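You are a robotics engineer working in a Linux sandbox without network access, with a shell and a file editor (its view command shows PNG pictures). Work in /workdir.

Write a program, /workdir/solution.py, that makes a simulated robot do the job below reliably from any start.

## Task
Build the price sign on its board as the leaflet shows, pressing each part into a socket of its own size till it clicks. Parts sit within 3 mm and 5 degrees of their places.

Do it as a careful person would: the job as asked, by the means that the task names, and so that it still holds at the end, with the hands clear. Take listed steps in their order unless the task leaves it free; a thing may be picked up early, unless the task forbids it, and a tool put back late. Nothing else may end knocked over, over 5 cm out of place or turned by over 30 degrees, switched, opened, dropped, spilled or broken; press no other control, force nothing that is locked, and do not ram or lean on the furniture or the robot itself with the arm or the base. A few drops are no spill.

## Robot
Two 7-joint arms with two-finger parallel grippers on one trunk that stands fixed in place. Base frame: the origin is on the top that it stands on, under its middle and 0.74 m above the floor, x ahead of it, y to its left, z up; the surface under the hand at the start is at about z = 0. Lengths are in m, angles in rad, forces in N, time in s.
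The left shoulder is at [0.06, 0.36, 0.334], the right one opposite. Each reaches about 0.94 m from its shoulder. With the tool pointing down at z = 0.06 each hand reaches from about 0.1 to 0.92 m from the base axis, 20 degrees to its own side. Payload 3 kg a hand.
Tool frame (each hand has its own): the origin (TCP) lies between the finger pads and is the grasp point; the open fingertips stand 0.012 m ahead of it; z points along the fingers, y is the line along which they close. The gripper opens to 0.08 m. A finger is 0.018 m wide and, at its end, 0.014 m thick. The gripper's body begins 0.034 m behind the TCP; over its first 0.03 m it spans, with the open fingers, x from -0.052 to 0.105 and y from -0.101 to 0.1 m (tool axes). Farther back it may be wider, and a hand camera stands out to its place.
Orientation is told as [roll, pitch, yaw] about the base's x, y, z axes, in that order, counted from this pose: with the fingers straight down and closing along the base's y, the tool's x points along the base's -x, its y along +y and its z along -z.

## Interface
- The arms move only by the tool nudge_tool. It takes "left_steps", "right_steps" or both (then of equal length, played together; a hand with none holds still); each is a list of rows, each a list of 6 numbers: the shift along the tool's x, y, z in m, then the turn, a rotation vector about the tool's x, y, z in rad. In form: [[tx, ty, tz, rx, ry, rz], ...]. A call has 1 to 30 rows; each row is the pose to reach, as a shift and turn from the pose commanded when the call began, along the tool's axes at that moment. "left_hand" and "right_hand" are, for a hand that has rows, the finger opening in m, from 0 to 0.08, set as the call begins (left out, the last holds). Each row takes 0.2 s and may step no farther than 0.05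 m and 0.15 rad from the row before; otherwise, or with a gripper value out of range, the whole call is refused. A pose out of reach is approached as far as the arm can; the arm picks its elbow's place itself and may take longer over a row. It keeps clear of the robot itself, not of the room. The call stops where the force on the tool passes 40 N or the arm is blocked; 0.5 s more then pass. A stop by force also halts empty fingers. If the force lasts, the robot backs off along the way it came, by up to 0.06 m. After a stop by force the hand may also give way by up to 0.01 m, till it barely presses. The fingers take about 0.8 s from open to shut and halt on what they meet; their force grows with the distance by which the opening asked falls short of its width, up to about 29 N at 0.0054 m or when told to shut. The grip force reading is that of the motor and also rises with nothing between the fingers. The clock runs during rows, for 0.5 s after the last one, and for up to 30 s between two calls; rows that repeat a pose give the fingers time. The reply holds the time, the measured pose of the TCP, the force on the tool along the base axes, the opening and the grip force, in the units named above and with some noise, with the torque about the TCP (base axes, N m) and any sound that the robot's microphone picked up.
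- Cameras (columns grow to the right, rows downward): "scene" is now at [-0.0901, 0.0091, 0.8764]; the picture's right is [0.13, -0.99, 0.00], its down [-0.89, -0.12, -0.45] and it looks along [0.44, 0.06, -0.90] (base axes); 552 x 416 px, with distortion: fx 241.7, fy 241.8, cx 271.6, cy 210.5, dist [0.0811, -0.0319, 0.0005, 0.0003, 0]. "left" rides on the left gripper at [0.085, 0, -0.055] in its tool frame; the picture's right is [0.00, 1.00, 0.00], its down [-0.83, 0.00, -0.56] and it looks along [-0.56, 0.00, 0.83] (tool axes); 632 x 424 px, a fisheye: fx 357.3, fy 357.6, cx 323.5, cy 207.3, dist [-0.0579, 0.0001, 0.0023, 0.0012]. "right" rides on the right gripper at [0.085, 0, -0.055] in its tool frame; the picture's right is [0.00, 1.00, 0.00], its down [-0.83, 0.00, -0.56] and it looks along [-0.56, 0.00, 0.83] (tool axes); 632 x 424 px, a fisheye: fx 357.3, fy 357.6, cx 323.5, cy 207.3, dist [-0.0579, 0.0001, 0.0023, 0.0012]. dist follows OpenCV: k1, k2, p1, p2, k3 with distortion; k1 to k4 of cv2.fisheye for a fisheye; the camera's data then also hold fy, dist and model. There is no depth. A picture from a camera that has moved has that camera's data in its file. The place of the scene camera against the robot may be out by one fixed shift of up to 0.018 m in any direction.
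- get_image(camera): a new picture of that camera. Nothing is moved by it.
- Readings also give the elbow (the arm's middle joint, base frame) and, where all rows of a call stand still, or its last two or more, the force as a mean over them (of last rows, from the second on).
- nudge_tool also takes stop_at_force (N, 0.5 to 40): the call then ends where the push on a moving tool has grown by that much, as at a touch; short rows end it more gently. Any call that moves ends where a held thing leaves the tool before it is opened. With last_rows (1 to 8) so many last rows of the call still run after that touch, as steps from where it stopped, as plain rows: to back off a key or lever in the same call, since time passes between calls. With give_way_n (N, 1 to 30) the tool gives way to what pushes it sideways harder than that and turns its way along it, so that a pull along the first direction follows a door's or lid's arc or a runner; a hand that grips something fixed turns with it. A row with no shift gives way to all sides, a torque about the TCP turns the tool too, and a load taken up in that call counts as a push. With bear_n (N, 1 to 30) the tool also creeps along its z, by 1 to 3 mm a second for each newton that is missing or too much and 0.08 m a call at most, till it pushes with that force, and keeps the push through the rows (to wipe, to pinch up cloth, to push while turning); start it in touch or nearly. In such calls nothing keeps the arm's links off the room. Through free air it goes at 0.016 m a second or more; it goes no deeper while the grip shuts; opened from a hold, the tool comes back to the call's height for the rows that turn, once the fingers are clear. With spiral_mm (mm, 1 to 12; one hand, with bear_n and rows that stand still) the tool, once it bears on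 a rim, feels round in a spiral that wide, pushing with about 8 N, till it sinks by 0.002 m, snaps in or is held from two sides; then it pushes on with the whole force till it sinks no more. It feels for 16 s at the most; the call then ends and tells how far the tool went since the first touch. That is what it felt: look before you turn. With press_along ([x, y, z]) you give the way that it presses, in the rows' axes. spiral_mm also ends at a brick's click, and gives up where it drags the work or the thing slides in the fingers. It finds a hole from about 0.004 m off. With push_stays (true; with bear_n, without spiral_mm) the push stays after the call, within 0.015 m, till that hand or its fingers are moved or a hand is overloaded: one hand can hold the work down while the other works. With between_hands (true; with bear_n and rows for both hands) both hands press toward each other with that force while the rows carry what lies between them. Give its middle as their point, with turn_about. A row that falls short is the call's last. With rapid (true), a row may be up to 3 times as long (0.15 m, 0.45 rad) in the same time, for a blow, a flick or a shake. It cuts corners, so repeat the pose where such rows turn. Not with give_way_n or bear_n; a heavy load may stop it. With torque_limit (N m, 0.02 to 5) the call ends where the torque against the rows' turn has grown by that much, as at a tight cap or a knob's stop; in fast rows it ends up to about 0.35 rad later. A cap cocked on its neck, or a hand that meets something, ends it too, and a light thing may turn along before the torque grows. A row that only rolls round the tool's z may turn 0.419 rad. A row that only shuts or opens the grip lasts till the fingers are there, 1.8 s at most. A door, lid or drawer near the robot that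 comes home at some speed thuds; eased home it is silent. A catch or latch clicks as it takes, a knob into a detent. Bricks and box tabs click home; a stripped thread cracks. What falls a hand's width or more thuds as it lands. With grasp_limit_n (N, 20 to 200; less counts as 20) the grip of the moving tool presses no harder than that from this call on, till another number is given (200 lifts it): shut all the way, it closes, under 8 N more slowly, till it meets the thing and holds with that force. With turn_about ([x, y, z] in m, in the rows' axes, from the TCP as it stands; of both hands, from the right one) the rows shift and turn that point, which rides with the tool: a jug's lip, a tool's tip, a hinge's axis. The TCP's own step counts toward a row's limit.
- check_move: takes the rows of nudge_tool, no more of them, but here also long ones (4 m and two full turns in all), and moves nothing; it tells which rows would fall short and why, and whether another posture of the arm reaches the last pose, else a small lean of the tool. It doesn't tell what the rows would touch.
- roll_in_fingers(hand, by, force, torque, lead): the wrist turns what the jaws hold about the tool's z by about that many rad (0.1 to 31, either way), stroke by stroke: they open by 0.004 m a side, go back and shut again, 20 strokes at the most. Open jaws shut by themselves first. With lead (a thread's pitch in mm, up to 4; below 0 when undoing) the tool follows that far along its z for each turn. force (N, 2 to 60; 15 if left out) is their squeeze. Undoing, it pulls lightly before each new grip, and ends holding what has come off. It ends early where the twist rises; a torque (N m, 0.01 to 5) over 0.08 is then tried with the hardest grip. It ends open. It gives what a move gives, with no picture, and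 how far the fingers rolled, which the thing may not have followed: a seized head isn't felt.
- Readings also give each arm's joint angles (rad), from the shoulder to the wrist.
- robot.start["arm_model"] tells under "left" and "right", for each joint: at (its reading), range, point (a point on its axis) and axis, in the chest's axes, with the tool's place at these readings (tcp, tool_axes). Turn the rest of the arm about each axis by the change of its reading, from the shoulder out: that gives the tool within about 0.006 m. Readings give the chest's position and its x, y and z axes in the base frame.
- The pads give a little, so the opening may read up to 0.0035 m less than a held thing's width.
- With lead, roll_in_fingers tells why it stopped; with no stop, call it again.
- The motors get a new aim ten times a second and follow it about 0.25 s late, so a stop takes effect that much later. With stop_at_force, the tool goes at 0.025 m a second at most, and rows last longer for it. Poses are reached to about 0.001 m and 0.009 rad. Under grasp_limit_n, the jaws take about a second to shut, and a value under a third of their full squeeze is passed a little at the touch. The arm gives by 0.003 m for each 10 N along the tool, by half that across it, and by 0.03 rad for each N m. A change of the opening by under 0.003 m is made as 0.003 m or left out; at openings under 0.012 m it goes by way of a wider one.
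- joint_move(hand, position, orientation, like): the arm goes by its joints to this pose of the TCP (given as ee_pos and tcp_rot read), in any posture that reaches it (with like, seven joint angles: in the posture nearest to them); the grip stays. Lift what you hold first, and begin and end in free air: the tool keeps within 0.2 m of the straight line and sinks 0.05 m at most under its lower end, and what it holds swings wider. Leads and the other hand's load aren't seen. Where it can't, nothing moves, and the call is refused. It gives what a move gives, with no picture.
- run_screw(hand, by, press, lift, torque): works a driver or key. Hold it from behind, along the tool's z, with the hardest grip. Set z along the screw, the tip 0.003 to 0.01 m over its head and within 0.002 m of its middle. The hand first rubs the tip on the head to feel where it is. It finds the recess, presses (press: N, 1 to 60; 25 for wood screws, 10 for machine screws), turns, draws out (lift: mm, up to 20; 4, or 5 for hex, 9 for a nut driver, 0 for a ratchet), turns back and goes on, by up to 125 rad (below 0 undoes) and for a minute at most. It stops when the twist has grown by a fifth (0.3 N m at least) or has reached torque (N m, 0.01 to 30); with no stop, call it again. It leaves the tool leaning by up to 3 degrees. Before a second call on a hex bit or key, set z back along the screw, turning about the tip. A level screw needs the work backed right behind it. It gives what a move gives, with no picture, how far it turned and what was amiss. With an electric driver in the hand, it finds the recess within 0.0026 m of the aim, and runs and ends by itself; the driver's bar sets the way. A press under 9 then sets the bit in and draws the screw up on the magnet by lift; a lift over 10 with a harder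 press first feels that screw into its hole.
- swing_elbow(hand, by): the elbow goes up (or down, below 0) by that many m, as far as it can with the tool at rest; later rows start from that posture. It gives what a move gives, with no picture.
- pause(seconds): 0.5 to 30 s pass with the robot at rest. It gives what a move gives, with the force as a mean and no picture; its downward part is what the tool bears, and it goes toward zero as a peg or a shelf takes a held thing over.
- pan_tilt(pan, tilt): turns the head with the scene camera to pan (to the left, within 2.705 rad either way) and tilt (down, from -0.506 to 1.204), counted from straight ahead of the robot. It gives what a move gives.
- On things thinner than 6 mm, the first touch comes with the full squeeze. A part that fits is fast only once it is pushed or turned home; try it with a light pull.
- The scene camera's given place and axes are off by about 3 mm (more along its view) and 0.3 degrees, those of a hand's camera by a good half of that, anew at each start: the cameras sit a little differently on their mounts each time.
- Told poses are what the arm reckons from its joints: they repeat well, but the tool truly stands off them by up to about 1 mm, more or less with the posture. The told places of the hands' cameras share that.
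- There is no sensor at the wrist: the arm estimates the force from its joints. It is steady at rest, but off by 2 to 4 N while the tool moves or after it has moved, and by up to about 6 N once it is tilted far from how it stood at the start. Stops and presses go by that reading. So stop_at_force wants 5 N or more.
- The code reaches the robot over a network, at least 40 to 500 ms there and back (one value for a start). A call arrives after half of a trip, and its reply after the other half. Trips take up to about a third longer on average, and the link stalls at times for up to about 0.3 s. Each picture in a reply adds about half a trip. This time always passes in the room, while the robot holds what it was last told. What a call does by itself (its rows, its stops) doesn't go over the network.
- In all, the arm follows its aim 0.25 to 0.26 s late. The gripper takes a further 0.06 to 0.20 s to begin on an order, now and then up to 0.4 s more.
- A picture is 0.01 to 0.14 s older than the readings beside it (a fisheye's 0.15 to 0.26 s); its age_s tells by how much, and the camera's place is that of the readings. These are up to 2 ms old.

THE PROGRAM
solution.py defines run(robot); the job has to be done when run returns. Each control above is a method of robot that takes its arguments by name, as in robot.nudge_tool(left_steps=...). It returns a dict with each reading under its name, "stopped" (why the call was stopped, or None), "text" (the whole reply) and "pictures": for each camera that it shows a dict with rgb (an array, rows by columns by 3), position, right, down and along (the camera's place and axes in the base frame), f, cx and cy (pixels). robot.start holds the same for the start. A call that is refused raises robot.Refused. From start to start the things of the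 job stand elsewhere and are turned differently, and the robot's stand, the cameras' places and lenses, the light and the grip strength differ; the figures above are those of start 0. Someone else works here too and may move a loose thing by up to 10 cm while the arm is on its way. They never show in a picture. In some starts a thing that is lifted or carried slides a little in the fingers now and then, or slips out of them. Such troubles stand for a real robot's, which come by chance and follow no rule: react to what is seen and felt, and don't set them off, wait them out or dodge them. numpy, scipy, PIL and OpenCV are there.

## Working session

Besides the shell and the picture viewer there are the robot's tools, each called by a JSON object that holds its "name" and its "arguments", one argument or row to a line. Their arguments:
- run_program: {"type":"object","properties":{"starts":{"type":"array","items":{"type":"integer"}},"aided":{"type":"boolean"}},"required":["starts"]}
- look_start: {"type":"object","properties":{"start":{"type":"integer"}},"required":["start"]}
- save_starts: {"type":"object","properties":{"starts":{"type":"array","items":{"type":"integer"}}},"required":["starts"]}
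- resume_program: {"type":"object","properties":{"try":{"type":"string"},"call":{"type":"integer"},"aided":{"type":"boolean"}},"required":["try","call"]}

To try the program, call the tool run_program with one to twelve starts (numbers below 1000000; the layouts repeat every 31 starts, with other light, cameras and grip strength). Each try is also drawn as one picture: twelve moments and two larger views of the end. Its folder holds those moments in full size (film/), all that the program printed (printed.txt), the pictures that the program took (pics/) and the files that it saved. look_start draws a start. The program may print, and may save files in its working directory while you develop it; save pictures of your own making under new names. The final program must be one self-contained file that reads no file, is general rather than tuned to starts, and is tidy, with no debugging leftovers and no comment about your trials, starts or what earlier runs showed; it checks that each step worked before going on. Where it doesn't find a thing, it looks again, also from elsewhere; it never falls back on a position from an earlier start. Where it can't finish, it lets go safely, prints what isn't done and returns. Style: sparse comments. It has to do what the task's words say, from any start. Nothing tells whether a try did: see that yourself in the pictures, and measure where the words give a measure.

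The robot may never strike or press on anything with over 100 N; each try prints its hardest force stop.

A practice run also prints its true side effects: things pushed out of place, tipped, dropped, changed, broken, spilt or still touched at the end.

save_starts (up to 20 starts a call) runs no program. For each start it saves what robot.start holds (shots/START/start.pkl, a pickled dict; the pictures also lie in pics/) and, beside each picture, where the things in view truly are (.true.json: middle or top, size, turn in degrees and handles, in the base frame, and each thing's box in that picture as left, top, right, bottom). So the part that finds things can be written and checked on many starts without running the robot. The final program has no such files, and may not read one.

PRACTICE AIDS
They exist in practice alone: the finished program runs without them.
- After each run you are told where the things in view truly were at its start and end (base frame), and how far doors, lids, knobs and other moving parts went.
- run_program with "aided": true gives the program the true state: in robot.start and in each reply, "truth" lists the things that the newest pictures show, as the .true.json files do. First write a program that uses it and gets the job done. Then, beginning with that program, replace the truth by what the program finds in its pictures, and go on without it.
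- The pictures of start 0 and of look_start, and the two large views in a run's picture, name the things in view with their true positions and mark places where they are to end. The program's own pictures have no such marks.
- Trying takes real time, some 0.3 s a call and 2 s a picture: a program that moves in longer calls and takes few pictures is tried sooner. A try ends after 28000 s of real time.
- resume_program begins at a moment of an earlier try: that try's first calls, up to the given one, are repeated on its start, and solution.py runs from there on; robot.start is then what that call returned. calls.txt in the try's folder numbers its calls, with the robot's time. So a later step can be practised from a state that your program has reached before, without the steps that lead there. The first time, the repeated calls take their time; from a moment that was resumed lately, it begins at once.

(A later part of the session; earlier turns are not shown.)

```bash
cd /workdir; cat src/h_job.py
```

```text
# ---------------------------------------------------------------- the job

Plan = namedtuple('Plan', 'cost arm part ways spot')


class Job:
    def __init__(self, robot):
        self.robot, self.bench = robot, Bench()
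        self.arms = left, right = Arm(robot, 'left'), Arm(robot, 'right')
        left.other, right.other = right, left
        self.rng, self.whim = np.random.default_rng(0), 0.0
        self.board_shift, self.board_lost = np.zeros(3), False
        self.presses = 0  # Pressing and lifting take turns on a part that lies over its socket.

    def noise(self, size=None):
        """Grows with each failure, so that another way is tried."""
        return self.whim * self.rng.random(size)

    # ---- getting about

    def go(self, arm, ways):
        """Bring the arm into one of these postures; returns its tag."""
        air = self.bench.airspace()
        self.withdraw(arm, air)
        cost = ways.cost + self.noise(len(ways.Q))
        goal = body(arm.chain, ways.Q[(cost + effort(ways.Q, arm.q)).argmin()], arm.skin())
        for margin in (0.07, 9):
            if arm.other.load is None and self.room(arm.other, arm.other.q, goal)[0] < margin:
                self.park(arm.other, goal)
            index = arm.travel(ways.Q, cost, air, self.bench.fence)
            if index is not None:
                return ways.tags[index]
        raise Trouble(f'the {arm.side} arm found no way')

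    @staticmethod
    def room(arm, Q, goal):
        return gaps_between(arm.chain.balls(Q)[:, FRAME > 1], RADIUS[FRAME > 1], np.vstack(goal))

    def withdraw(self, arm, air):
        hand, other = arm.skin(), arm.other.body()
        here = np.c_[apply(arm.T, hand[:, :3]), hand[:, 3]]
        if gaps_between(here[None, :, :3], hand[:, 3], other.hand)[0] < 0.005:
            arm.slide(arm.T @ pose([0, 0, -0.04]))
        elif air.hand_gap([arm.T], hand)[0] < 0 and arm.T[2, 3] < 0.09:
            arm.slide(above(arm.T))

    def park(self, arm, goal):
        air = self.bench.airspace()
        self.withdraw(arm, air)
        Q = np.array([[arm.chain.sign * a, lean, 0, lean - 1.9, 0, 1.9, np.clip(arm.q[6], -1.5, 1.5)]
                      for a in np.arange(-0.2, 2.7, 0.4) for lean in (-0.6, -0.2)])
        room = self.room(arm, Q, goal)
        cost = 15 * np.maximum(0.18 - room, 0) + 100 * np.maximum(0.05 - room, 0) + 0.3 * abs(abs(Q[:, 0]) - 0.9)
        arm.travel(Q, cost - cost.min() + self.noise(len(Q)), air, self.bench.fence)

    def look(self, at, height=0.42, slant=(0, 0), arms=None):
        """A view of this point from a hand's camera, or None."""
        air = self.bench.airspace()
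        for arm in arms or sorted(self.arms, key=lambda a: abs(a.chain.base[1] - at[1])):
            options = []
            for lean, side in [(0, 0)] + list(itertools.product((0.25, 0.55), np.arange(6) * np.pi / 3)):
                offset = lean * np.array([np.cos(side), np.sin(side)])
                eye, extra = at + height * np.r_[offset, 1], 3 * np.linalg.norm(offset - slant) + 2 * self.noise()
                for roll in np.arange(8) * np.pi / 4:
                    T = aimed(eye, at - eye, [np.sin(roll), np.cos(roll), 0]) @ inv(LENS)
                    if air.hand_gap([T], skin(0.08))[0] > 0.02:
                        Q, cost = postures(arm.chain, [T], air, arm.other.stump())
                        options.append((Q, cost + extra + 0.7 * abs(np.sin(roll)), None))
            ways = gather(options)
            if ways is not None:
                try:
                    self.go(arm, ways)
                except Dropped:
                    raise
                except Trouble:
                    continue
                if arm.load is None:
                    arm.jaws(0.08)
                return arm.view()
        return None

    # ---- finding things

    def survey(self):
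        bench, head = self.bench, View(self.robot.start['pictures']['scene'])
        gaze = head.ground([head.size / 2])[0, 1]
        for arm in self.arms:
            arm.rise(max(0.38 - arm.T[2, 3], 0))
        views = []
        for lines in ((0.42, 0.14, -0.14, -0.42), (-0.7, -0.28, 0, 0.28, 0.7)):
            for i, y in enumerate(lines):
                views += [self.look(np.array([x, gaze + y, 0])) for x in (0.15, 0.45)[::(-1) ** i]]
            views = [v for v in views if v is not None]
            area = [-0.06, gaze - max(lines) - 0.2], [0.76, gaze + max(lines) + 0.2]
            if bench.find_board(views, chart(*area, 3 * MM, RIM)):
                score, leaflet = find_leaflet(views, chart(*area, 2 * MM, 0.0), bench.board)
                if score > 0.45:
                    break
        else:
            raise Trouble('the board and its leaflet were not found')
        bench.leaflet, bench.edge, bench.stands = leaflet, find_edge(views, leaflet), find_stands(views, leaflet)
        for view in views:
            bench.note(view, view.ground([view.size / 2])[0], 0.27)
        for arm, x, y in itertools.product(self.arms, (0.3, 0.4, 0.2), (0.2, 0.35)):
            if not arm.calibrated:
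                self.look(np.array([x, arm.chain.sign * y, 0]), arms=[arm])

    def examine(self, at, height=0.3, slant=(0, 0)):
        at = np.array([at[0], at[1], 0])
        view = self.look(at, height, slant)
        if view is not None:
            if self.bench.on_board(at, 0.15) and self.check_board(view) is None and self.board_lost:
                self.find_board_again()
            self.bench.note(view, at, 0.7 * height)
        return view

    def check_board(self, view, others=()):
        """The board's pose as this view has it, or None."""
        f = self.bench.fit_board(view, self.bench.board, others)
        self.board_lost = f.score < 0.35 and f.count > 250
        if f.score < 0.6 or f.count < 100:
            return None
        self.bench.board = aimed([*f.T[:2, 3], RIM], UP, f.T[:3, 0])
        return f.T

    def find_board_again(self, arms=None):
        centre, views = self.bench.board[:3, 3] * [1, 1, 0], []
        for y in (0, 0.12, -0.12):
            views += filter(None, [self.look(centre + [0, y, 0], arms=arms)])
            if views and (self.check_board(views[-1]) is not None
                          or self.bench.find_board(views, chart(centre[:2] - 0.3, centre[:2] + 0.3, 3 * MM, RIM))):
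                return
        raise Trouble('the board was not found again')

    def search(self, kind, near, limit):
        """Look here, then at up to so many places more, till every wanted part of this kind is known."""
        bench, trust = self.bench, 0.5 + 0.1 * self.whim
        board = bench.board[:3, 3]
        places = [np.array([x, bench.leaflet[1, 3] + y, 0]) for x in (0.12, 0.31, 0.5) for y in (-0.44, -0.22, 0, 0.22, 0.44)]
        places = sorted(places + [board], key=lambda p: distance(p, near) - 0.15 * (p is board))
        for at in [near] + places[:limit]:
            view = self.examine(at + [*(self.noise(2) - self.whim / 2) * 0.04, 0])
            if view and bench.lacks(kind, trust):
                suspect = bench.find_fallen(kind, [view], trust, self.rng)[0]
                if suspect and suspect.score > 0.1 or at is board and kind.finned:
                    self.investigate(kind, middle(suspect) if suspect and suspect.score > 0.1 else at, trust)
            if not bench.lacks(kind, trust):
                break

    def investigate(self, kind, at, trust):
        """Look at a place from all round, and deal with a part of this kind that lies askew there."""
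        bench, height = self.bench, 0.26 if kind.finned else 0.22
        views = [self.examine(at, height, 0.55 * side) for side in CIRCLE[::4]]
        if any(views) and bench.lacks(kind, trust):
            part, socket = bench.find_fallen(kind, list(filter(None, views)), trust, self.rng)
            if socket is not None and self.presses + (part.T[2, 2] < 0.8 and not kind.finned) <= 0:
                self.presses += 1
                self.press_in(kind, socket)
            elif part and part.score > (0.06 - 0.015 * self.whim if kind.finned else 0.2):
                self.presses -= socket is not None
                self.rescue(part)

    # ---- choosing a way

    def ways_to_take(self, arm, part, grips, clutter, then=None):
        """Ways to come down with one of these grips and, if a move is given, to go on by it."""
        options, best = [], np.inf
        for grip in sorted(grips, key=lambda g: g.cost):
            if best < grip.cost + 0.2 or len(options) > 11:
                break
            T = part.T @ grip.G
            Q, cost = approach(arm, [above(T), T] + ([] if then is None else [then @ T]), grip.gape, clutter)
            if len(Q):
                options.append((Q, cost + grip.cost, grip))
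                best = min(best, cost.min() + grip.cost)
        return gather(options)

    def takes(self, part, grips, clutter, then=None):
        """Each arm that gets at the part with its ways, the better first."""
        takes = [(arm, self.ways_to_take(arm, part, grips, clutter, then)) for arm in self.arms]
        return sorted(((a, w) for a, w in takes if w is not None), key=lambda t: t[1].cost.min() + self.noise())

    @staticmethod
    def ways_to_seat(arm, kind, grip, board, sockets, clutter):
        options = []
        for socket, turn in itertools.product(sockets, kind.turns):
            T = board @ socket @ turn @ grip.G
            options.append((*approach(arm, [shifted(T, UP * 0.045), T], parting(grip), clutter), (socket, turn)))
        return gather(options)

    def seating_grips(self, arm, kind, board, sockets, clutter):
        """The grips with which this arm reaches one of these sockets, each with that cost added."""
        grips, out = head_grips(kind), []
        for pair in zip(grips[::2], grips[1::2]):
            if any(g.cost < pair[0].cost + 0.5 and g.width == kind.waist for g in out):
                break
            ways = self.ways_to_seat(arm, kind, pair[0], board, sockets, clutter)
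            if ways is not None:
                out += [g._replace(cost=g.cost + ways.cost.min()) for g in pair]
        return out

    def direct(self, part, seating, clutter):
        """Plans that bring a part into a socket without putting it down."""
        attitude, plans = part.kind.attitude(part.T), []
        for arm in self.arms:
            grips = seating[arm]
            if attitude != UPRIGHT:
                then = [g.cost for g in seating[arm.other] if g.width == part.kind.waist]
                grips = [g._replace(cost=g.cost + min(then)) for g in foot_grips(part.kind, attitude) if then]
            ways = self.ways_to_take(arm, part, grips, clutter)
            if ways is not None:
                plans.append(Plan(ways.cost.min() + self.noise(), arm, part, ways, None))
        return plans

    def spots(self, kind, rest, near, without=None):
        """Poses on free table, the nearest first."""
        bench = self.bench
        x, y, _ = bench.leaflet[:3, 3]
        grid = chart([0.18, y - 0.5], [x - 0.06, y + 0.5], 0.03, 0.0).reshape(-1, 3)
        room = bench.low_things(without).gap(grid[:, None] + [0, 0, 0.012], np.zeros(1))
        cost = np.linalg.norm(grid - near * [1, 1, 0], axis=1) + 8 * np.maximum(kind.length / 2 + 0.035 - room, 0)
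        cost += 3 * sum(np.maximum(abs(np.linalg.norm(grid - a.chain.base, axis=1) - 0.5) - 0.18, 0) for a in self.arms)
        chosen = []
        for i in np.argsort(cost + 0.1 * self.noise(len(grid))):
            if room[i] > kind.length / 2 + 0.008 and len(chosen) < 8 and all(distance(grid[i], p) > 0.05 for p in chosen):
                chosen.append(grid[i])
        return [pose(p) @ spin('z', yaw) @ rest for p in chosen for yaw in np.arange(8) * np.pi / 4]

    @staticmethod
    def ways_to_set_down(arm, T, grip, clutter):
        return gather([(*approach(arm, [above(T @ grip.G), T @ grip.G], grip.gape, clutter), T)])

    @staticmethod
    def shifting_grips(part, clutter):
        kind, attitude = part.kind, part.kind.attitude(part.T)
        grips = head_grips(kind) if attitude == UPRIGHT else foot_grips(kind, attitude)
        others = pinches(part, clutter)
        if kind.finned:
            others = others + plate_grips(part) if attitude == LYING else []
        return grips + [g._replace(cost=g.cost + 0.5) for g in others]

    def detour(self, part, seating, clutter):
        """A plan that carries a part to where a direct plan exists."""
        kind = part.kind
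        for arm, ways in self.takes(part, self.shifting_grips(part, clutter), clutter):
            grip = ways.tags[(ways.cost + self.noise(len(ways.cost))).argmin()]
            own = np.array([tag is grip for tag in ways.tags])
            plans = []
            for spot in self.spots(kind, kind.rests[kind.attitude(part.T)], middle(part), part):
                down = self.ways_to_set_down(arm, spot, grip, clutter)
                then = [] if down is None else self.direct(Part(kind, spot, 1), seating, clutter)
                if then:
                    cost = 1 + ways.cost.min() + down.cost.min() + min(p.cost for p in then)
                    plans.append(Plan(cost, arm, part, gather([(ways.Q[own], ways.cost[own], grip)]), spot))
                if len(plans) == 4:
                    break
            if plans:
                return [min(plans, key=lambda p: p.cost)]
        return []

    def sweeping(self, part, _, clutter):
        """Plans that get a part out of a tight place."""
        return [Plan(8 + ways.cost.min(), arm, part, ways, None) for arm, ways in self.takes(part, sweeps(part, clutter, self.rng), clutter)]

    def choose(self, kind, seating):
        parts, plans = self.bench.stock(kind), []
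        for planner, give, easy in ((self.direct, 0, 4.5), (self.detour, 0, 9), (self.detour, GIVE / 2, 12), (self.detour, GIVE, 12),
                                    (self.sweeping, 0, 15), (self.sweeping, GIVE, 0)):
            plans += [p for part in parts for p in planner(part, seating, self.bench.clutter(part, give))]
            if any(p.cost < easy for p in plans):
                break
        if not plans:
            raise Trouble(f'no hand gets at the {kind.name}', middle(parts[self.rng.integers(len(parts))]))
        return min(plans, key=lambda p: p.cost)

    # ---- making room

    def hardship(self, board, limit=np.inf):
        """How hard the free sockets are to reach with the board at this pose, counted up to a limit."""
        bench = copy.copy(self.bench)
        bench.board, bench.loose, total = board, [], 0.0
        clutter = bench.clutter()
        for kind, socket in sorted(((k, S) for k in KINDS for S in bench.free_sockets(k)), key=lambda s: (board @ s[1])[0, 3]):
            grips = [g for arm in self.arms for g in self.seating_grips(arm, kind, board, [socket], clutter) if g.width == kind.waist]
            total += max(min((g.cost for g in grips), default=12) - 1.8, 0)
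            if total > limit:
                break
< truncated lines 290-386 >
...fingers on a part, however it then sits in them, and lay it on free table."""
        kind, grip = part.kind, self.go(arm, ways)
        start, goal = arm.T, part.T @ grip.G
        arm.snags.append(start)
        arm.jaws(grip.gape)
        arm.slide(goal, stop_at_force=7)
        self.bench.forget(part)
        if apart(arm.T, goal) < (3 if arm.stopped else 12) * MM:
            arm.grasp(grip.width)
            if arm.opening > 2.5 * MM and arm.slide(shifted(arm.T, UP * 0.008), stop_at_force=6):
                T = inv(grip.G)
                T[1, 3] -= 0 if grip.width else apply(T, kind.middle)[1]
                arm.load = Held(kind, T, grip._replace(width=arm.opening, gape=max(grip.gape, arm.opening + 0.012)))
            else:
                arm.jaws(grip.gape)
        arm.slide(start)
        if arm.load is None:
            raise Trouble(f'the fingers did not get hold of the {kind.name}', middle(part))
        self.set_down(arm, self.spots(kind, kind.resting(arm.held_at), middle(part)))

    def press_in(self, kind, socket):
        """Press home a part that has come to stand in its socket."""
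        bench = self.bench
        part = Part(kind, bench.board @ socket, 1)
        grips = [Grip(aimed([0, 0, kind.height + 0.012], -UP, side), 0, 0, 0) for side in np.c_[CIRCLE[::4], np.zeros(4)]]
        for arm, ways in self.takes(part, grips, bench.clutter())[:1]:
            self.go(arm, ways)
            if self.press_top(arm, kind, socket):
                return bench.seat(kind, socket)
        raise Trouble(f'the {kind.name} could not be pressed home', middle(part))

    def set_down(self, arm, spots):
        """Lay the load at the first of these poses that can be reached."""
        kind, T, grip = arm.load
        clutter, held = self.bench.clutter(), grip._replace(G=inv(T))
        for spot in spots:
            sunk = Clutter([]).hand_gap([spot @ held.G], skin(grip.gape))[0]
            spot = shifted(spot, UP * (max(-sunk, 0) + 0.5 * MM))
            ways = self.ways_to_set_down(arm, spot, held, clutter)
            if ways is not None:
                self.go(arm, ways)
                arm.slide(spot @ held.G, stop_at_force=8)
                part = Part(kind, kind.put(arm.held_at), 0.3)
                arm.release(grip.gape)
                arm.slide(above(arm.T))
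                self.bench.add(part)
                self.bench.note(arm.view(), middle(part), 0.11)
                return
        raise Trouble(f'there is no place for the {kind.name}')

    def free_hands(self):
        for arm in self.arms:
            if arm.load is not None:
                kind = arm.load.kind
                rest = min((r @ t for r in kind.rests for t in kind.turns), key=lambda r: (r @ inv(arm.load.T))[2, 2])
                self.set_down(arm, self.spots(kind, rest, arm.T[:3, 3]))

    def meetings(self, giver, grips):
        """Ways for the giver to hold out its load; each tag holds the ways for the other hand to come for it."""
        bench, taker, air = self.bench, giver.other, self.bench.airspace()
        kind, G = giver.load.kind, inv(giver.load.T)
        turn = max(kind.turns[::len(kind.turns) // 2], key=lambda t: apply(t @ G, [0.085, 0, -0.1])[1])
        between = (giver.T[:3, 3] + bench.board[:3, 3]) / 2
        places = list(itertools.product((0.28, 0.35, 0.42), np.arange(-0.3, 0.41, 0.1), (0.125, 0.2), (-0.7, 0, 0.7), (0.55, 0.9, 1.57)))
        prior = np.array([2 * distance(np.array([x, y, 0]), between) + 8 * z + 2 * bench.on_board(np.array([x, y, 0]), 0.05)
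                          + 0.5 * (roll > 1) + 0.5 * self.rng.random() for x, y, z, _, roll in places])
        prior -= 12 * np.minimum(bench.fence(np.array(places)[:, :3]) - 0.03, 0)
        options = []
        for i in np.argsort(prior):
            x, y, z, yaw, roll = places[i]
            W = pose([x, y, z]) @ spin('z', yaw + np.pi * (giver.side == 'right')) @ spin('x', roll) @ turn
            if air.hand_gap([W @ G], giver.skin())[0] < 0.018:
                continue
            Q, cost = postures(giver.chain, [W @ G], air, taker.stump())
            if len(Q):
                best = (cost + effort(Q, giver.q)).argmin()
                takes = self.ways_to_receive(taker, kind, W, grips, air, body(giver.chain, Q[best], giver.skin()))
                if takes is not None:
                    near = effort(Q, Q[best]) < 0.3
                    options.append((Q[near], cost[near] + prior[i] + (takes.cost + 0.5 * effort(takes.Q, taker.q)).min(), None))
            if len(options) == 10:
                break
        return gather(options)

    def ways_to_receive(self, taker, kind, T, grips, air, giver):
        options = []
        for grip in grips:
            end = T @ grip.G
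            poses = [end @ pose([0, 0, -kind.height - 0.02]), end @ pose([0, 0, 0.004])]
            if air.hand_gap(poses, skin(grip.gape)).min() > 0.015:
                Q, cost = postures(taker.chain, poses, air, giver)
                dark = kind.finned and self.bench.behind((poses[0] @ LENS)[:3, 3], apply(T, kind.shape.V))
                options.append((Q, cost + grip.cost + 5 * dark, grip))
        return gather(options)

    def hand_over(self, giver, grips):
        taker, kind = giver.other, giver.load.kind
        grips = [g._replace(gape=g.width + 0.02) for g in grips if g.width == kind.waist]
        ways = self.meetings(giver, grips)
        if ways is not None:
            self.go(giver, ways)
            ways = self.ways_to_receive(taker, kind, giver.held_at, grips, self.bench.airspace(), giver.body())
        if ways is None:
            raise Trouble('the hands cannot meet')
        taker.jaws(grips[0].gape)
        grip = self.go(taker, ways)
        start = taker.T
        for _ in range(3):
            view, offer = taker.view(), giver.held_at
            if self.stands_out(view, kind, offer):
                f = locate(view, kind, offer, giver.T, [2 * MM, 2 * MM, 2 * MM, 0.03, 0.04, 0.03])
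                if turned(f.T, offer) > 0.4 or f.score < 0.4:
                    break
                offer = f.T
            goal = offer @ grip.G
            if taker.slide(goal @ pose([0, 0, -kind.height])) and taker.slide(goal, stop_at_force=12) and taker.grasp(grip.width):
                taker.load = Held(kind, inv(grip.G), grip)
                giver.release(min(kind.foot[0] + 0.012, 0.08))
                taker.slide(taker.T @ pose([0, 0, -0.04]))
                return
            taker.jaws(grip.gape)
            taker.slide(start)
        raise Trouble(f'the {kind.name} could not be handed over')

    def stands_out(self, view, kind, T):
        return not kind.finned or self.bench.behind(view.eye, apply(T, kind.shape.V)) == 0

    def check_load(self, arm, view, backdrop=()):
        """Measure how the load sits in the fingers, if this view shows it."""
        kind = arm.load.kind
        if self.stands_out(view, kind, arm.held_at):
            f = locate(view, kind, arm.held_at, arm.T, [1.5 * MM, 0.3 * MM, 1.5 * MM, 0.01, 0.04, 0.01], backdrop)
            if f.score > 0.5 and f.count > 30:
                arm.load = arm.load._replace(T=inv(arm.T) @ f.T)

    def inspect_load(self, arm):
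        """Hold the load over bare table and measure it there."""
        bench, air, options = self.bench, self.bench.airspace(), []
        V = apply(arm.load.T, arm.load.kind.shape.V)
        for spot in self.spots(arm.load.kind, pose(R=DOWN), bench.board[:3, 3]):
            T = shifted(spot, UP * 0.1)
            T = shifted(T, (spot[:3, 3] - apply(T, [-0.07, 0, 0.1])))
            if bench.behind((T @ LENS)[:3, 3], apply(T, V)) == 0 and air.hand_gap([T], arm.skin())[0] > 0.018:
                options.append((*postures(arm.chain, [T], air, arm.other.stump()), None))
        ways = gather(options)
        if ways is not None:
            self.go(arm, ways)
            self.check_load(arm, arm.view())

    def sight(self, arm, socket):
        """The socket's pose and the load's, both from one picture."""
        view = arm.view()
        board = self.check_board(view, arm.load.kind.shape.at(arm.held_at))
        if board is None:
            return None
        self.check_load(arm, view, [PLATE.moved(board)])
        return aimed(apply(board, socket[:3, 3]), UP, (board @ socket)[:3, 0])

    def insert(self, arm):
        bench, kind = self.bench, arm.load.kind
        for attempt in range(5):
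            if kind.finned:
                self.inspect_load(arm)
            grip = arm.load.grip._replace(G=inv(arm.load.T))
            ways = self.ways_to_seat(arm, kind, grip, bench.board, bench.free_sockets(kind), bench.clutter())
            if ways is None:
                break
            socket, turn = self.go(arm, ways)
            start, seat = arm.T, self.sight(arm, socket @ turn)
            if seat is None:
                self.find_board_again([arm])
                continue
            if apart(shifted(seat, UP * 0.045), arm.held_at) > 0.02 or turned(seat, arm.held_at) > 0.3:
                continue
            arm.slide(shifted(seat, UP * 0.032) @ inv(arm.load.T))
            arm.slide(shifted(seat, UP * 0.01) @ inv(arm.load.T), stop_at_force=12)
            seat = self.sight(arm, socket @ turn)
            if seat is not None and apart(seat, arm.held_at) < 0.016 and self.press_home(arm, seat, attempt):
                arm.release(parting(grip))
                arm.rise(0.045)
                return self.confirm(arm, kind, socket)
            arm.snags.append(start)
            arm.rise(0.04)
        raise Trouble(f'the {kind.name} did not go into its socket')

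    @staticmethod
    def press_home(arm, seat, attempt):
        """Push the load into the socket below it; tells whether it went in."""
        def sunk():
            return (inv(seat) @ arm.held_at)[2, 3] < 2.5 * MM

        arm.clicked = False
        if not arm.slide(shifted(seat, UP * 0.0075) @ inv(arm.load.T)):
            return False
        arm.bear(25, spiral_mm=3 + attempt)
        if not arm.clicked and (inv(seat) @ arm.held_at)[2, 3] < 4.5 * MM:
            arm.slide(shifted(arm.T, UP * -0.014), speed=0.012, stop_at_force=25)
        return arm.clicked or sunk() and (attempt > 1 or not arm.load.kind.finned)

    def proud(self, view, kind, socket):
        """How far a part stands above its seat: infinite if it isn't there, None if the view doesn't tell."""
        board = self.bench.fit_board(view, self.bench.board, kind.shape.at(self.bench.board @ socket))
        if kind.finned or board.score < 0.6:
            return None
        seat = board.T @ socket
        f = fit(view, kind.shape, seat, [0.3 * MM, 0.3 * MM, 3 * MM, 0.03, 0.03, 0.02], view.solids + [PLATE.moved(board.T)])
        off = untwist(inv(seat) @ f.T)
        return None if f.count < 25 else off[2] if f.score > 0.45 and np.hypot(*off[:2]) < 2 * MM else np.inf

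    def press_top(self, arm, kind, socket):
        """Press on a part in its socket with shut fingers; tells whether it clicked or is as low as it should be."""
        seat, start = self.bench.board @ socket, arm.T
        tool = min((seat @ spin('z', k * np.pi / 2) @ pose(R=DOWN) for k in range(4)), key=lambda T: turned(T, start))
        tool, arm.clicked = shifted(tool, UP * (kind.height + 0.012)), False
        arm.jaws(0.0)
        arm.slide(shifted(tool, UP * 0.016))
        arm.slide(shifted(tool, UP * -0.02), speed=0.008, stop_at_force=26)
        low = abs(arm.T[2, 3] - tool[2, 3]) < 1.1 * MM
        arm.slide(start)
        return arm.clicked or low

    def confirm(self, arm, kind, socket):
        """See that the part is home; if it isn't, press on its top."""
        proud = self.proud(arm.view(), kind, socket)
        home = arm.clicked and (proud is None or proud < 2.2 * MM)
        if not (home or (arm.clicked or proud != np.inf) and any(self.press_top(arm, kind, socket) for _ in range(2))):
            raise Trouble(f'the {kind.name} is not in its socket', (self.bench.board @ socket)[:3, 3])
        self.bench.seat(kind, socket)

    # ---- the whole

    def mount(self, kind):
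        """Bring one part of this kind nearer to its socket, or into it."""
        bench = self.bench
        seating = {arm: self.seating_grips(arm, kind, bench.board, bench.free_sockets(kind), bench.clutter()) for arm in self.arms}
        if not any(g.cost < 5 and g.width == kind.waist for grips in seating.values() for g in grips):
            shift = self.roomier_board()
            if shift is not None and self.shift_board(shift):
                return
        _, arm, part, ways, spot = self.choose(kind, seating)
        if not ways.tags[0].width:
            return self.fetch(arm, part, ways)
        self.pick(arm, part, ways)
        if spot is not None:
            return self.set_down(arm, [spot])
        if kind.attitude(part.T) != UPRIGHT:
            self.hand_over(arm, seating[arm.other])
            arm = arm.other
        self.insert(arm)

    def build(self, kind):
        bench, failures, near = self.bench, 0, None
        while bench.free_sockets(kind) and failures < 12:
            wanted, self.whim = len(bench.free_sockets(kind)), min(0.4 * max(failures - 2, 0), 2.0)
            try:
                self.free_hands()
                if near is not None or not bench.stock(kind):
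                    limit = 5 if bench.stock(kind) and failures < 4 else 16
                    self.search(kind, bench.board[:3, 3] if near is None else near, limit)
                    near = None
                if bench.stock(kind):
                    self.mount(kind)
                elif len(bench.free_sockets(kind)) == wanted:
                    failures += 2
                    raise Trouble(f'no {kind.name} was found')
            except Trouble as trouble:
                print('Trying again:', trouble.args[0])
                near = trouble.args[1] if len(trouble.args) > 1 else near
            failures += 1
            if len(bench.free_sockets(kind)) < wanted:
                failures = self.presses = 0

    def finish(self):
        """Put down what is held and draw both arms back."""
        for _ in range(3):
            try:
                self.free_hands()
            except Trouble as trouble:
                print('Trying again:', trouble.args[0])
                self.whim += 1
        for arm in self.arms:
            if arm.load is not None:
                arm.slide(shifted(arm.T, UP * -arm.T[2, 3]), stop_at_force=6)
                arm.release(arm.load.grip.gape)
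                arm.rise(0.06)
            self.park(arm, arm.other.body())


def run(robot):
    job = Job(robot)
    try:
        job.survey()
        for kind in KINDS * 2:
            job.build(kind)
    except Trouble as trouble:
        print(trouble.args[0])
    job.finish()
    missing = [f'{len(job.bench.free_sockets(k))} x {k.name}' for k in KINDS if job.bench.free_sockets(k)]
    print('Not done: ' + ', '.join(missing) if missing else 'The sign is built.')
```

```bash
cd /workdir; sed -n 288,390p src/h_job.py
```

```text
            if total > limit:
                break
        return total

    def roomier_board(self):
        """The small shift of the board, as x, y and turn from where it was found, that best frees its sockets."""
        bench, walls = self.bench, Clutter(self.bench.furniture(), floor=-1.0)
        edge = np.vstack([np.linspace(a, b, 12) for a, b, _, _ in PLATE.edges()])
        loose = [apply(p.T, p.kind.shape.V) for p in bench.loose]
        tight = min(walls.gap(apply(bench.board, edge)[None], np.zeros(len(edge)))[0], 0.01)
        best = self.hardship(bench.board) - 1, None
        for turn, far, angle in itertools.product((0, 0.2, -0.2, 0.38, -0.38), (0.037, 0.022), np.arange(12) * np.pi / 6):
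            shift = np.array([far * np.cos(angle), far * np.sin(angle), turn])
            board = nudged(bench.board, shift - self.board_shift)
            cost = 20 * far + 3 * abs(turn) + 1.5 * sum(beyond(apply(inv(board), V), BOARD).min() < 0.004 for V in loose)
            if cost < best[0] and walls.gap(apply(board, edge)[None], np.zeros(len(edge)))[0] >= tight:
                best = min(best, (cost + self.hardship(board, best[0] - cost), shift), key=lambda b: b[0])
        return best[1]

    def shift_board(self, shift):
        """Take the board by the rim of a socket near its middle and slide it; tells whether a hand got at it."""
        bench, step = self.bench, shift - self.board_shift
        handle, clutter = Part(None, bench.board @ HANDLE, 1), bench.clutter()
        grips = [g for g in rim_grips() if clutter.hand_gap([handle.T @ g.G], skin(g.gape))[0] > 0]
        for arm, ways in self.takes(handle, grips, Clutter(bench.furniture()), nudged(bench.board, step) @ inv(bench.board)):
            grip = self.go(arm, ways)
            arm.jaws(grip.gape)
            board = self.check_board(arm.view())
            if board is None or apart(board @ HANDLE, handle.T) > 0.015:
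                raise Trouble('the board is not where it was', handle.T[:3, 3])
            self.take(arm, pose(apply(board, HANDLE[:3, 3]), (bench.board @ HANDLE)[:3, :3]) @ grip.G, grip, 'board')
            board, hold = bench.board, inv(bench.board) @ shifted(arm.T, UP * 2.5 * MM)
            arm.slide(board @ hold)
            arm.slide(*[nudged(board, k * step) @ hold for k in np.linspace(0, 1, 13)[1:]], stop_at_force=25)
            arm.rise(-1.5 * MM)
            bench.board = aimed([*(arm.T @ inv(hold))[:2, 3], RIM], UP, (arm.T @ inv(hold))[:3, 0])
            arm.release(grip.gape)
            arm.slide(above(arm.T))
            self.examine(bench.board[:3, 3], 0.34)
            self.board_shift += [*(bench.board - board)[:2, 3], untwist(inv(board) @ bench.board)[5]]
            return True
        return False

    # ---- handling a part

    def come_over(self, arm, part, ways):
        """Hover over a part and look at it again; returns the part as it is now and the grip."""
        bench, kind, place = self.bench, part.kind, middle(part)
        grip = self.go(arm, ways)
        arm.jaws(grip.gape)
        view = arm.view()
        if bench.on_board(place, 0.1) and self.check_board(view) is None and self.board_lost:
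            raise Trouble('the board is not where it was', bench.board[:3, 3])
        seen = [p for p in bench.note(view, place, 0.11) if p.kind is kind and distance(middle(p), place) < 0.015]
        if not seen:
            arm.snags.append(arm.T)
            bench.forget(*[p for p in bench.loose if distance(middle(p), place) < 0.01 and p.kind is kind])
            raise Trouble(f'the {kind.name} is not where it was', place)
        bench.add(seen[0])
        T = kind.like(seen[0].T, part.T)
        planned, gap = (bench.clutter(seen[0]).hand_gap([S @ grip.G], skin(grip.gape))[0] for S in (part.T, T))
        if turned(T, part.T) > 0.25 or gap < np.clip(planned, -GIVE, 0) - 3 * MM:
            raise Trouble(f'the {kind.name} lies otherwise than it seemed')
        return seen[0], T @ grip.G, grip

    @staticmethod
    def take(arm, goal, grip, name):
        """Come down from above and shut the fingers on a thing."""
        start = arm.T
        arrived = arm.slide(goal @ pose([0, 0, -0.035])) and arm.slide(goal, stop_at_force=12)
        if arrived and apart(arm.T, goal) > 0.8 * MM:
            arm.slide(goal)
        if not (arrived and arm.grasp(grip.width)):
            arm.snags.append(start)
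            arm.jaws(grip.gape)
            arm.slide(start)
            raise Trouble(f'the fingers missed the {name}', goal[:3, 3])

    def pick(self, arm, part, ways):
        part, goal, grip = self.come_over(arm, part, ways)
        self.take(arm, goal, grip, part.kind.name)
        self.bench.forget(part)
        arm.load = Held(part.kind, inv(grip.G), grip)
        arm.slide(shifted(goal, UP * 0.01), above(goal))

    def rescue(self, part):
        """Lift a part that lies askew and lay it on free table."""
        bench, kind = self.bench, part.kind
        bench.forget(*[p for p in bench.loose if distance(middle(p), middle(part)) < 0.015 and p.kind.colour == kind.colour])
        bench.strays = [s for s in bench.strays if distance(s.V.mean(0), middle(part)) > kind.length / 2 + 0.015]
        for give in (0, GIVE / 2, GIVE):
            clutter = bench.clutter(give=give)
            grips = pinches(part, clutter, np.arange(-0.003, 0.7 * kind.height, 0.003), (0.02, 0.012, 0.006))
            for arm, ways in self.takes(part, grips + plate_grips(part), clutter) or self.takes(part, sweeps(part, clutter, self.rng), clutter):
                return self.fetch(arm, part, ways)
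        raise Trouble(f'no hand gets at the fallen {kind.name}', middle(part))

    def fetch(self, arm, part, ways):
        """Shut the fingers on a part, however it then sits in them, and lay it on free table."""
        kind, grip = part.kind, self.go(arm, ways)
        start, goal = arm.T, part.T @ grip.G
        arm.snags.append(start)
        arm.jaws(grip.gape)
```

```bash
cd /workdir; cat src/f_plan2.py src/g_hand.py
```

```text
# ---------------------------------------------------------------- grips
# G is the tool's pose in the part's frame.

Grip = namedtuple('Grip', 'G width gape cost')
Ways = namedtuple('Ways', 'Q cost tags')
HOVER, TIP_GAP, GIVE = 0.055, 2.5 * MM, 5 * MM
# Tilts of the hand, camera up, with the lift that each needs to keep the hand's body off the table.
LEANS = ((0, 0), (0.4, 0), (-0.4, 0), (0.75, 0), (0.93, 0), (1.0, 0.0045))


def dip(tilt):
    """How far the lowest corner of a tilted fingertip lies below the grasp point."""
    return 0.012 * np.cos(tilt) + 0.009 * abs(np.sin(tilt))


def head_grips(kind):
    """Grips from above that leave the foot free for its socket."""
    lowest = 0.0205 if kind.finned else 0.009
    sides = [(0, kind.waist, 0.0)] + [(np.pi / 2, kind.length, 0.3)] * int(kind.blunt and kind.length > kind.width)
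    return [Grip(aimed([0, 0, lowest + dip(tilt)], -UP, [1, 0, 0]) @ spin('z', yaw + half) @ spin('y', tilt),
                 width, max(width + 0.01, 0.02), cost + 4 * abs(tilt))
            for tilt in (0, 0.35, -0.35) for yaw, width, cost in sides for half in (0, np.pi)]


def foot_grips(kind, attitude):
    """Grips on the ends of the foot that leave the head free for the other hand."""
    if attitude == UPTURNED:
        poses = [(aimed([0, 0, -0.0075], UP, [0, 1, 0]) @ spin('z', half), 0) for half in (0, np.pi)]
    else:
        poses = [(aimed([0, dip(t) + TIP_GAP - kind.width / 2, 0.0045 - dip(np.pi / 2 - t)],
                        [0, -np.cos(t), np.sin(t)], [0, 0, -1]), 5 * t) for t in (0, 0.3)]
    return [Grip(G, kind.foot[0], min(kind.length + 0.008, 0.08), cost) for G, cost in poses]


def rim_grips():
    return [Grip(aimed([0, 0, TIP_GAP + dip(tilt)], -UP, [1, 0, 0]) @ spin('z', half) @ spin('y', tilt), 0.0136, 0.021, 4 * abs(tilt))
            for tilt in (0, 0.25, -0.25) for half in (0, np.pi)]


def plate_grips(part):
    """Grips on the strip of a lying visor's plate that stands above its fin."""
    if not part.kind.finned or abs(part.T[2, 1]) < 0.9:
        return []
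    side = spin('z', np.pi * (part.T[2, 1] < 0))
    return [Grip(side @ aimed([x, TIP_GAP + dip(tilt), 0.00425], [0, -1, 0], [1, 0, 0]) @ spin('z', half) @ spin('y', tilt),
                 0.0085, 0.021, abs(tilt) + 25 * abs(x)) for x in (0, 0.025, -0.025) for tilt, _ in LEANS for half in (0, np.pi)]


def pinches(part, clutter, raises=(0,), spares=(0.014, 0.008)):
    """Grips that do to shift a part however it lies, and on whose way the fingers meet nothing else."""
    kind, out = part.kind, []
    level = aimed(middle(part), UP, part.T[:3, 0] if abs(part.T[2, 0]) < 0.9 else part.T[:3, 1])
    P = apply(inv(level) @ part.T, kind.cloud[0])
    centre, size = (P.min(0) + P.max(0)) / 2, np.ptp(P, axis=0)
    for axis, off, skew, (tilt, lift), up in itertools.product((0, 1), (0, 0.2, -0.2, 0.36, -0.36), (0, 0.35, -0.35), LEANS, raises):
        if skew and not (axis and off):
            continue
        place = centre + off * size * np.eye(3)[1 - axis]
        under = P[abs(P - place)[:, 1 - axis] < 0.009, 2].min()
        for half in (0, np.pi):
            T = aimed([0, 0, 0], -UP, np.eye(3)[1 - axis]) @ spin('z', half + skew) @ spin('y', tilt)
            T[:3, 3] = [*(place - 0.006 * T[:3, 2])[:2], under + up + lift + dip(tilt) + TIP_GAP]
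            x, y, z = apply(inv(T), P).T
            swept, held = y[(abs(x) < 0.009) & (z < 0.012)], y[(abs(x) < 0.008) & (abs(z - 0.002) < 0.007)]
            if len(held) < 8 or np.ptp(swept) > min(np.ptp(held) + 0.005, 0.077):
                continue
            T, width = level @ T @ pose([0, (swept.min() + swept.max()) / 2, 0]), np.ptp(swept)
            if clutter.hand_gap([T], skin(width))[0] > -MM:
                cost = abs(tilt) + 3 * abs(off) + 3 * abs(skew) + 0.6 * (axis == 0) + 150 * lift + 1.8 * abs(up) / size[2]
                out += [Grip(inv(part.T) @ T, width * (1 - abs(skew) / 2), min(width + spare, 0.08), cost + 80 * (spares[0] - spare))
                        for spare in spares]
    return out


def sweeps(part, clutter, rng, count=40000):
    """Wide open grips beside a part, in which one finger sweeps it over to the other. Their width is not known."""
    P, along, hand = apply(part.T, part.kind.cloud[0][::6]), part.T[:3, 0] * [1, 1, 0], skin(0.08)
    yaw, tilt, off, aside, back, up = rng.uniform([0, -0.5, -0.45, -0.032, -0.011, 0], [2 * np.pi, 1.05, 0.45, 0.032, -0.003, 0.006], (count, 6)).T
    T = np.tile(np.eye(4), (count, 1, 1))
    T[:, :3, :3] = R = DOWN @ Rotation.from_euler('ZY', np.c_[yaw, tilt]).as_matrix()
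    T[:, :3, 3] = middle(part) + np.outer(off * part.kind.length, along) + aside[:, None] * R[:, :, 1] + back[:, None] * R[:, :, 2]
    T[:, 2, 3] = P[:, 2].min() + up + dip(tilt) + TIP_GAP
    T = T[guard_gap(T[:, :3, 3], R) > 0][:2500]
    for things in (Clutter(part.kind.shape.at(part.T), floor=-1.0), clutter):
        T = T[[things.hand_gap([S], hand)[0] > 0.5 * MM for S in T]]
    x, _, z = ((P - T[:, None, :3, 3]) @ T[:, :3, :3]).T
    bite = ((abs(x) < 0.008) & (abs(z - 0.003) < 0.008)).mean(0) * part.kind.length / 0.016
    return [Grip(inv(part.T) @ S, 0, 0.08, 1 + S[2, 2] + 2 * abs(S[:3, 1] @ along) + 0.3 / b) for S, b in zip(T, bite) if b > 0.06]


def parting(grip):
    """The opening with which the fingers let go among seated parts."""
    return max(grip.width + 0.006, 0.013)


def above(T):
    """The pose back along the tool from which it comes in."""
    return T @ pose([0, 0, -HOVER / max(-T[2, 2], 0.6)])


def gather(options):
    """Join (postures, costs, tag) triples."""
    options = [o for o in options if len(o[0])]
    if not options:
        return None
    return Ways(np.vstack([o[0] for o in options]), np.concatenate([o[1] for o in options]), [o[2] for o in options for _ in o[0]])


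def approach(arm, poses, opening, clutter):
    """Postures at the first pose from which the hand slides clear of all things through the others, with their costs."""
    def path(step):
        return poses[:1] + [T for A, B in zip(poses, poses[1:]) for T in line(A, B, step)[1:]]

    end, hand = poses[-1], skin(opening)
    if apart(end, pose(arm.chain.base)) > 0.95 or clutter.hand_gap(poses, hand).min() < 0 or clutter.hand_gap(path(0.012), hand).min() < 0:
        return np.zeros((0, 7)), np.zeros(0)
    Q, cost = postures(arm.chain, path(0.03), clutter, arm.other.stump())
    snags = sum(apart(poses[0], T) < 0.015 and turned(poses[0], T) < 0.2 for T in arm.snags)
    return Q, cost + 2.5 * max(-arm.chain.sign * end[1, 3], 0) + 3 * snags


# ---------------------------------------------------------------- moving an arm

class Trouble(Exception):
    """A step didn't work. The second argument, if any, is the place to look at next."""


class Dropped(Trouble):
    pass


Held = namedtuple('Held', 'kind T grip')


class Arm:
    def __init__(self, robot, side):
        self.robot, self.side, self.chain = robot, side, Chain(side)
        self.load, self.other, self.mount, self.calibrated = None, None, LENS, False
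        self.clicked, self.stopped, self.snags = False, False, []
        self.read(robot.start)

    def read(self, reply):
        s = self.side
        self.T = pose(reply[s + '_ee_pos'], Rotation.from_euler('xyz', reply[s + '_tcp_rot']).as_matrix() @ DOWN)
        self.q = self.chain.convert(reply[s + '_joint angles'])
        self.opening = reply[s + '_gripper_width']

    def call(self, name, **arguments):
        reply = getattr(self.robot, name)(**arguments)
        self.stopped = bool(reply['stopped'])
        self.clicked |= any(word in str(reply.get('heard')) for word in ('snap', 'click'))
        for arm in (self, self.other):
            arm.read(reply)
        for arm in (self, self.other):
            told = f'({arm.side} hand): the held thing left' in str(reply['stopped'])
            if arm.load is not None and (told or arm.opening < arm.load.grip.width / 2):
                kind, arm.load = arm.load.kind, None
                raise Dropped(f'the {kind.name} slipped out', arm.T[:3, 3] * [1, 1, 0])

    @property
    def held_at(self):
        return self.T @ self.load.T

    def body(self):
        return body(self.chain, self.q, self.skin())

    def stump(self):
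        """The pieces of this arm that cannot get out of the way."""
        column = [(0, 0, z, radius) for z, radius in ((0.165, 0.064), (0.225, 0.07), (0.29, 0.085), (0.333, 0.09))]
        return Body(np.vstack([BALLS[FRAME == 0, 1:], column]) + [*self.chain.base, 0], np.array([[0, 0, 9.0, 0]]))

    def skin(self):
        return skin(self.opening, None if self.load is None else apply(self.load.T, self.load.kind.shape.V))

    def slide(self, *poses, speed=0.12, **how):
        """Move the tool on straight lines through these poses; tells whether it got there."""
        path = [self.T]
        for T in poses:
            path += line(path[-1], T, 0.2 * speed)[1:]
        for i in range(1, len(path), 30):
            self.rows([untwist(inv(self.T) @ T).tolist() for T in path[i:i + 30]], **how)
            if self.stopped:
                return False
        return apart(self.T, path[-1]) < 2.5 * MM and turned(self.T, path[-1]) < 0.04

    def rows(self, rows, **how):
        self.call('nudge_tool', **{self.side + '_steps': rows}, **how)

    def still(self, count, **how):
        self.rows([[0.0] * 6] * count, **how)

    def jaws(self, opening):
        if abs(opening - self.opening) > 1.5 * MM:
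            self.still(3, **{self.side + '_hand': float(min(opening, 0.08))})

    def grasp(self, width):
        """Shut the fingers; tells whether they met a thing of this width."""
        self.still(5, **{self.side + '_hand': 0.0})
        for _ in range(2):
            if self.opening > width + 2 * MM:
                self.still(3)
        return max(width - 4 * MM, width / 2) < self.opening < width + 2 * MM

    def bear(self, force, **how):
        self.still(3, bear_n=force, press_along=(-self.T[2, :3]).tolist(), **how)

    def release(self, opening):
        self.load = None
        self.jaws(opening)

    def rise(self, by):
        return self.slide(shifted(self.T, UP * by))

    def joint_move(self, q):
        T = self.chain.tool(q)
        self.call('joint_move', hand=self.side, position=T[:3, 3].tolist(), like=self.chain.convert(q).tolist(),
                  orientation=Rotation.from_matrix(T[:3, :3] @ DOWN).as_euler('xyz').tolist())

    def swing(self, q, halvings=3):
        """Go straight to a posture, in shorter steps if the robot refuses, and back again if it meets something."""
        start = self.q
        try:
            self.joint_move(q)
        except self.robot.Refused:
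            if abs(q - start).max() < 0.25:
                return self.slide(self.chain.tool(q), stop_at_force=12)
            return halvings > 0 and all(self.swing(v, halvings - 1) for v in ((start + q) / 2, q))
        if not self.stopped:
            return True
        with contextlib.suppress(self.robot.Refused):
            self.joint_move(start)
        return False

    def travel(self, Q, cost, clutter, fence):
        """Go to the cheapest of these postures to which there is a way; returns its index, or None.
        A load stays within the fence if it can."""
        other, hand = self.other.body(), self.skin()
        cost = cost + effort(Q, self.q) + 99 * (link_slack(self.chain, Q, clutter, other) < -0.012)

        def room(V):
            return slack(self.chain, V, clutter, hand, other)

        def fenced(goal):
            limit = min(fence(self.chain.frames([self.q, goal])[0][:, 8]).min() - 0.02, 0)
            return lambda V: np.minimum(room(V), fence(self.chain.frames(V)[0][:, 8]) - limit)

        for attempt in range(5):
            if cost.min() > 90:
                break
            best, tries = cost.argmin(), 200 + 100 * attempt
            path = self.load and route(self.chain, self.q, Q[best], fenced(Q[best]), 2 * tries) or route(self.chain, self.q, Q[best], room, tries)
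            if path and all(self.swing(q) for via in path for q in legs(self.chain, self.q, via)):
                return best
            cost = cost + 1.5 * (effort(Q, Q[best]) < 0.6)
            self.snags += [self.chain.tool(Q[best])] * (attempt == 0)
        return None

    def view(self):
        other = self.other
        solids = [s.moved(self.T) for s in fingers(self.opening) + PALM]
        solids += [s.moved(other.T) for s in fingers(other.opening) + PALM + STALK]
        balls = np.vstack([self.body().links[FRAME[~IN_HAND] < 6], other.body().links])
        view = View(self.robot.get_image(camera=self.side)['pictures'][self.side], self.T @ self.mount, solids, balls)
        if not self.calibrated and self.opening > 0.079:
            self.calibrate(view)
        return view

    def calibrate(self, view):
        """Find where the camera sits from the open finger pads in its picture."""
        guesses = [self.T @ pose(np.array([0.83, 0, 0.56]) * k * MM) for k in (-2, 0, 2)]
        best = max((fit(view, OPEN_PADS, T, [2 * MM] * 3 + [1e-3] * 3, reaches=(12, 8, 5, 3, 2, 2)) for T in guesses),
                   key=lambda f: f.score)
        if best.score > 0.75:
            self.mount, self.calibrated = inv(best.T) @ view.T, True
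            view.T = self.T @ self.mount
```

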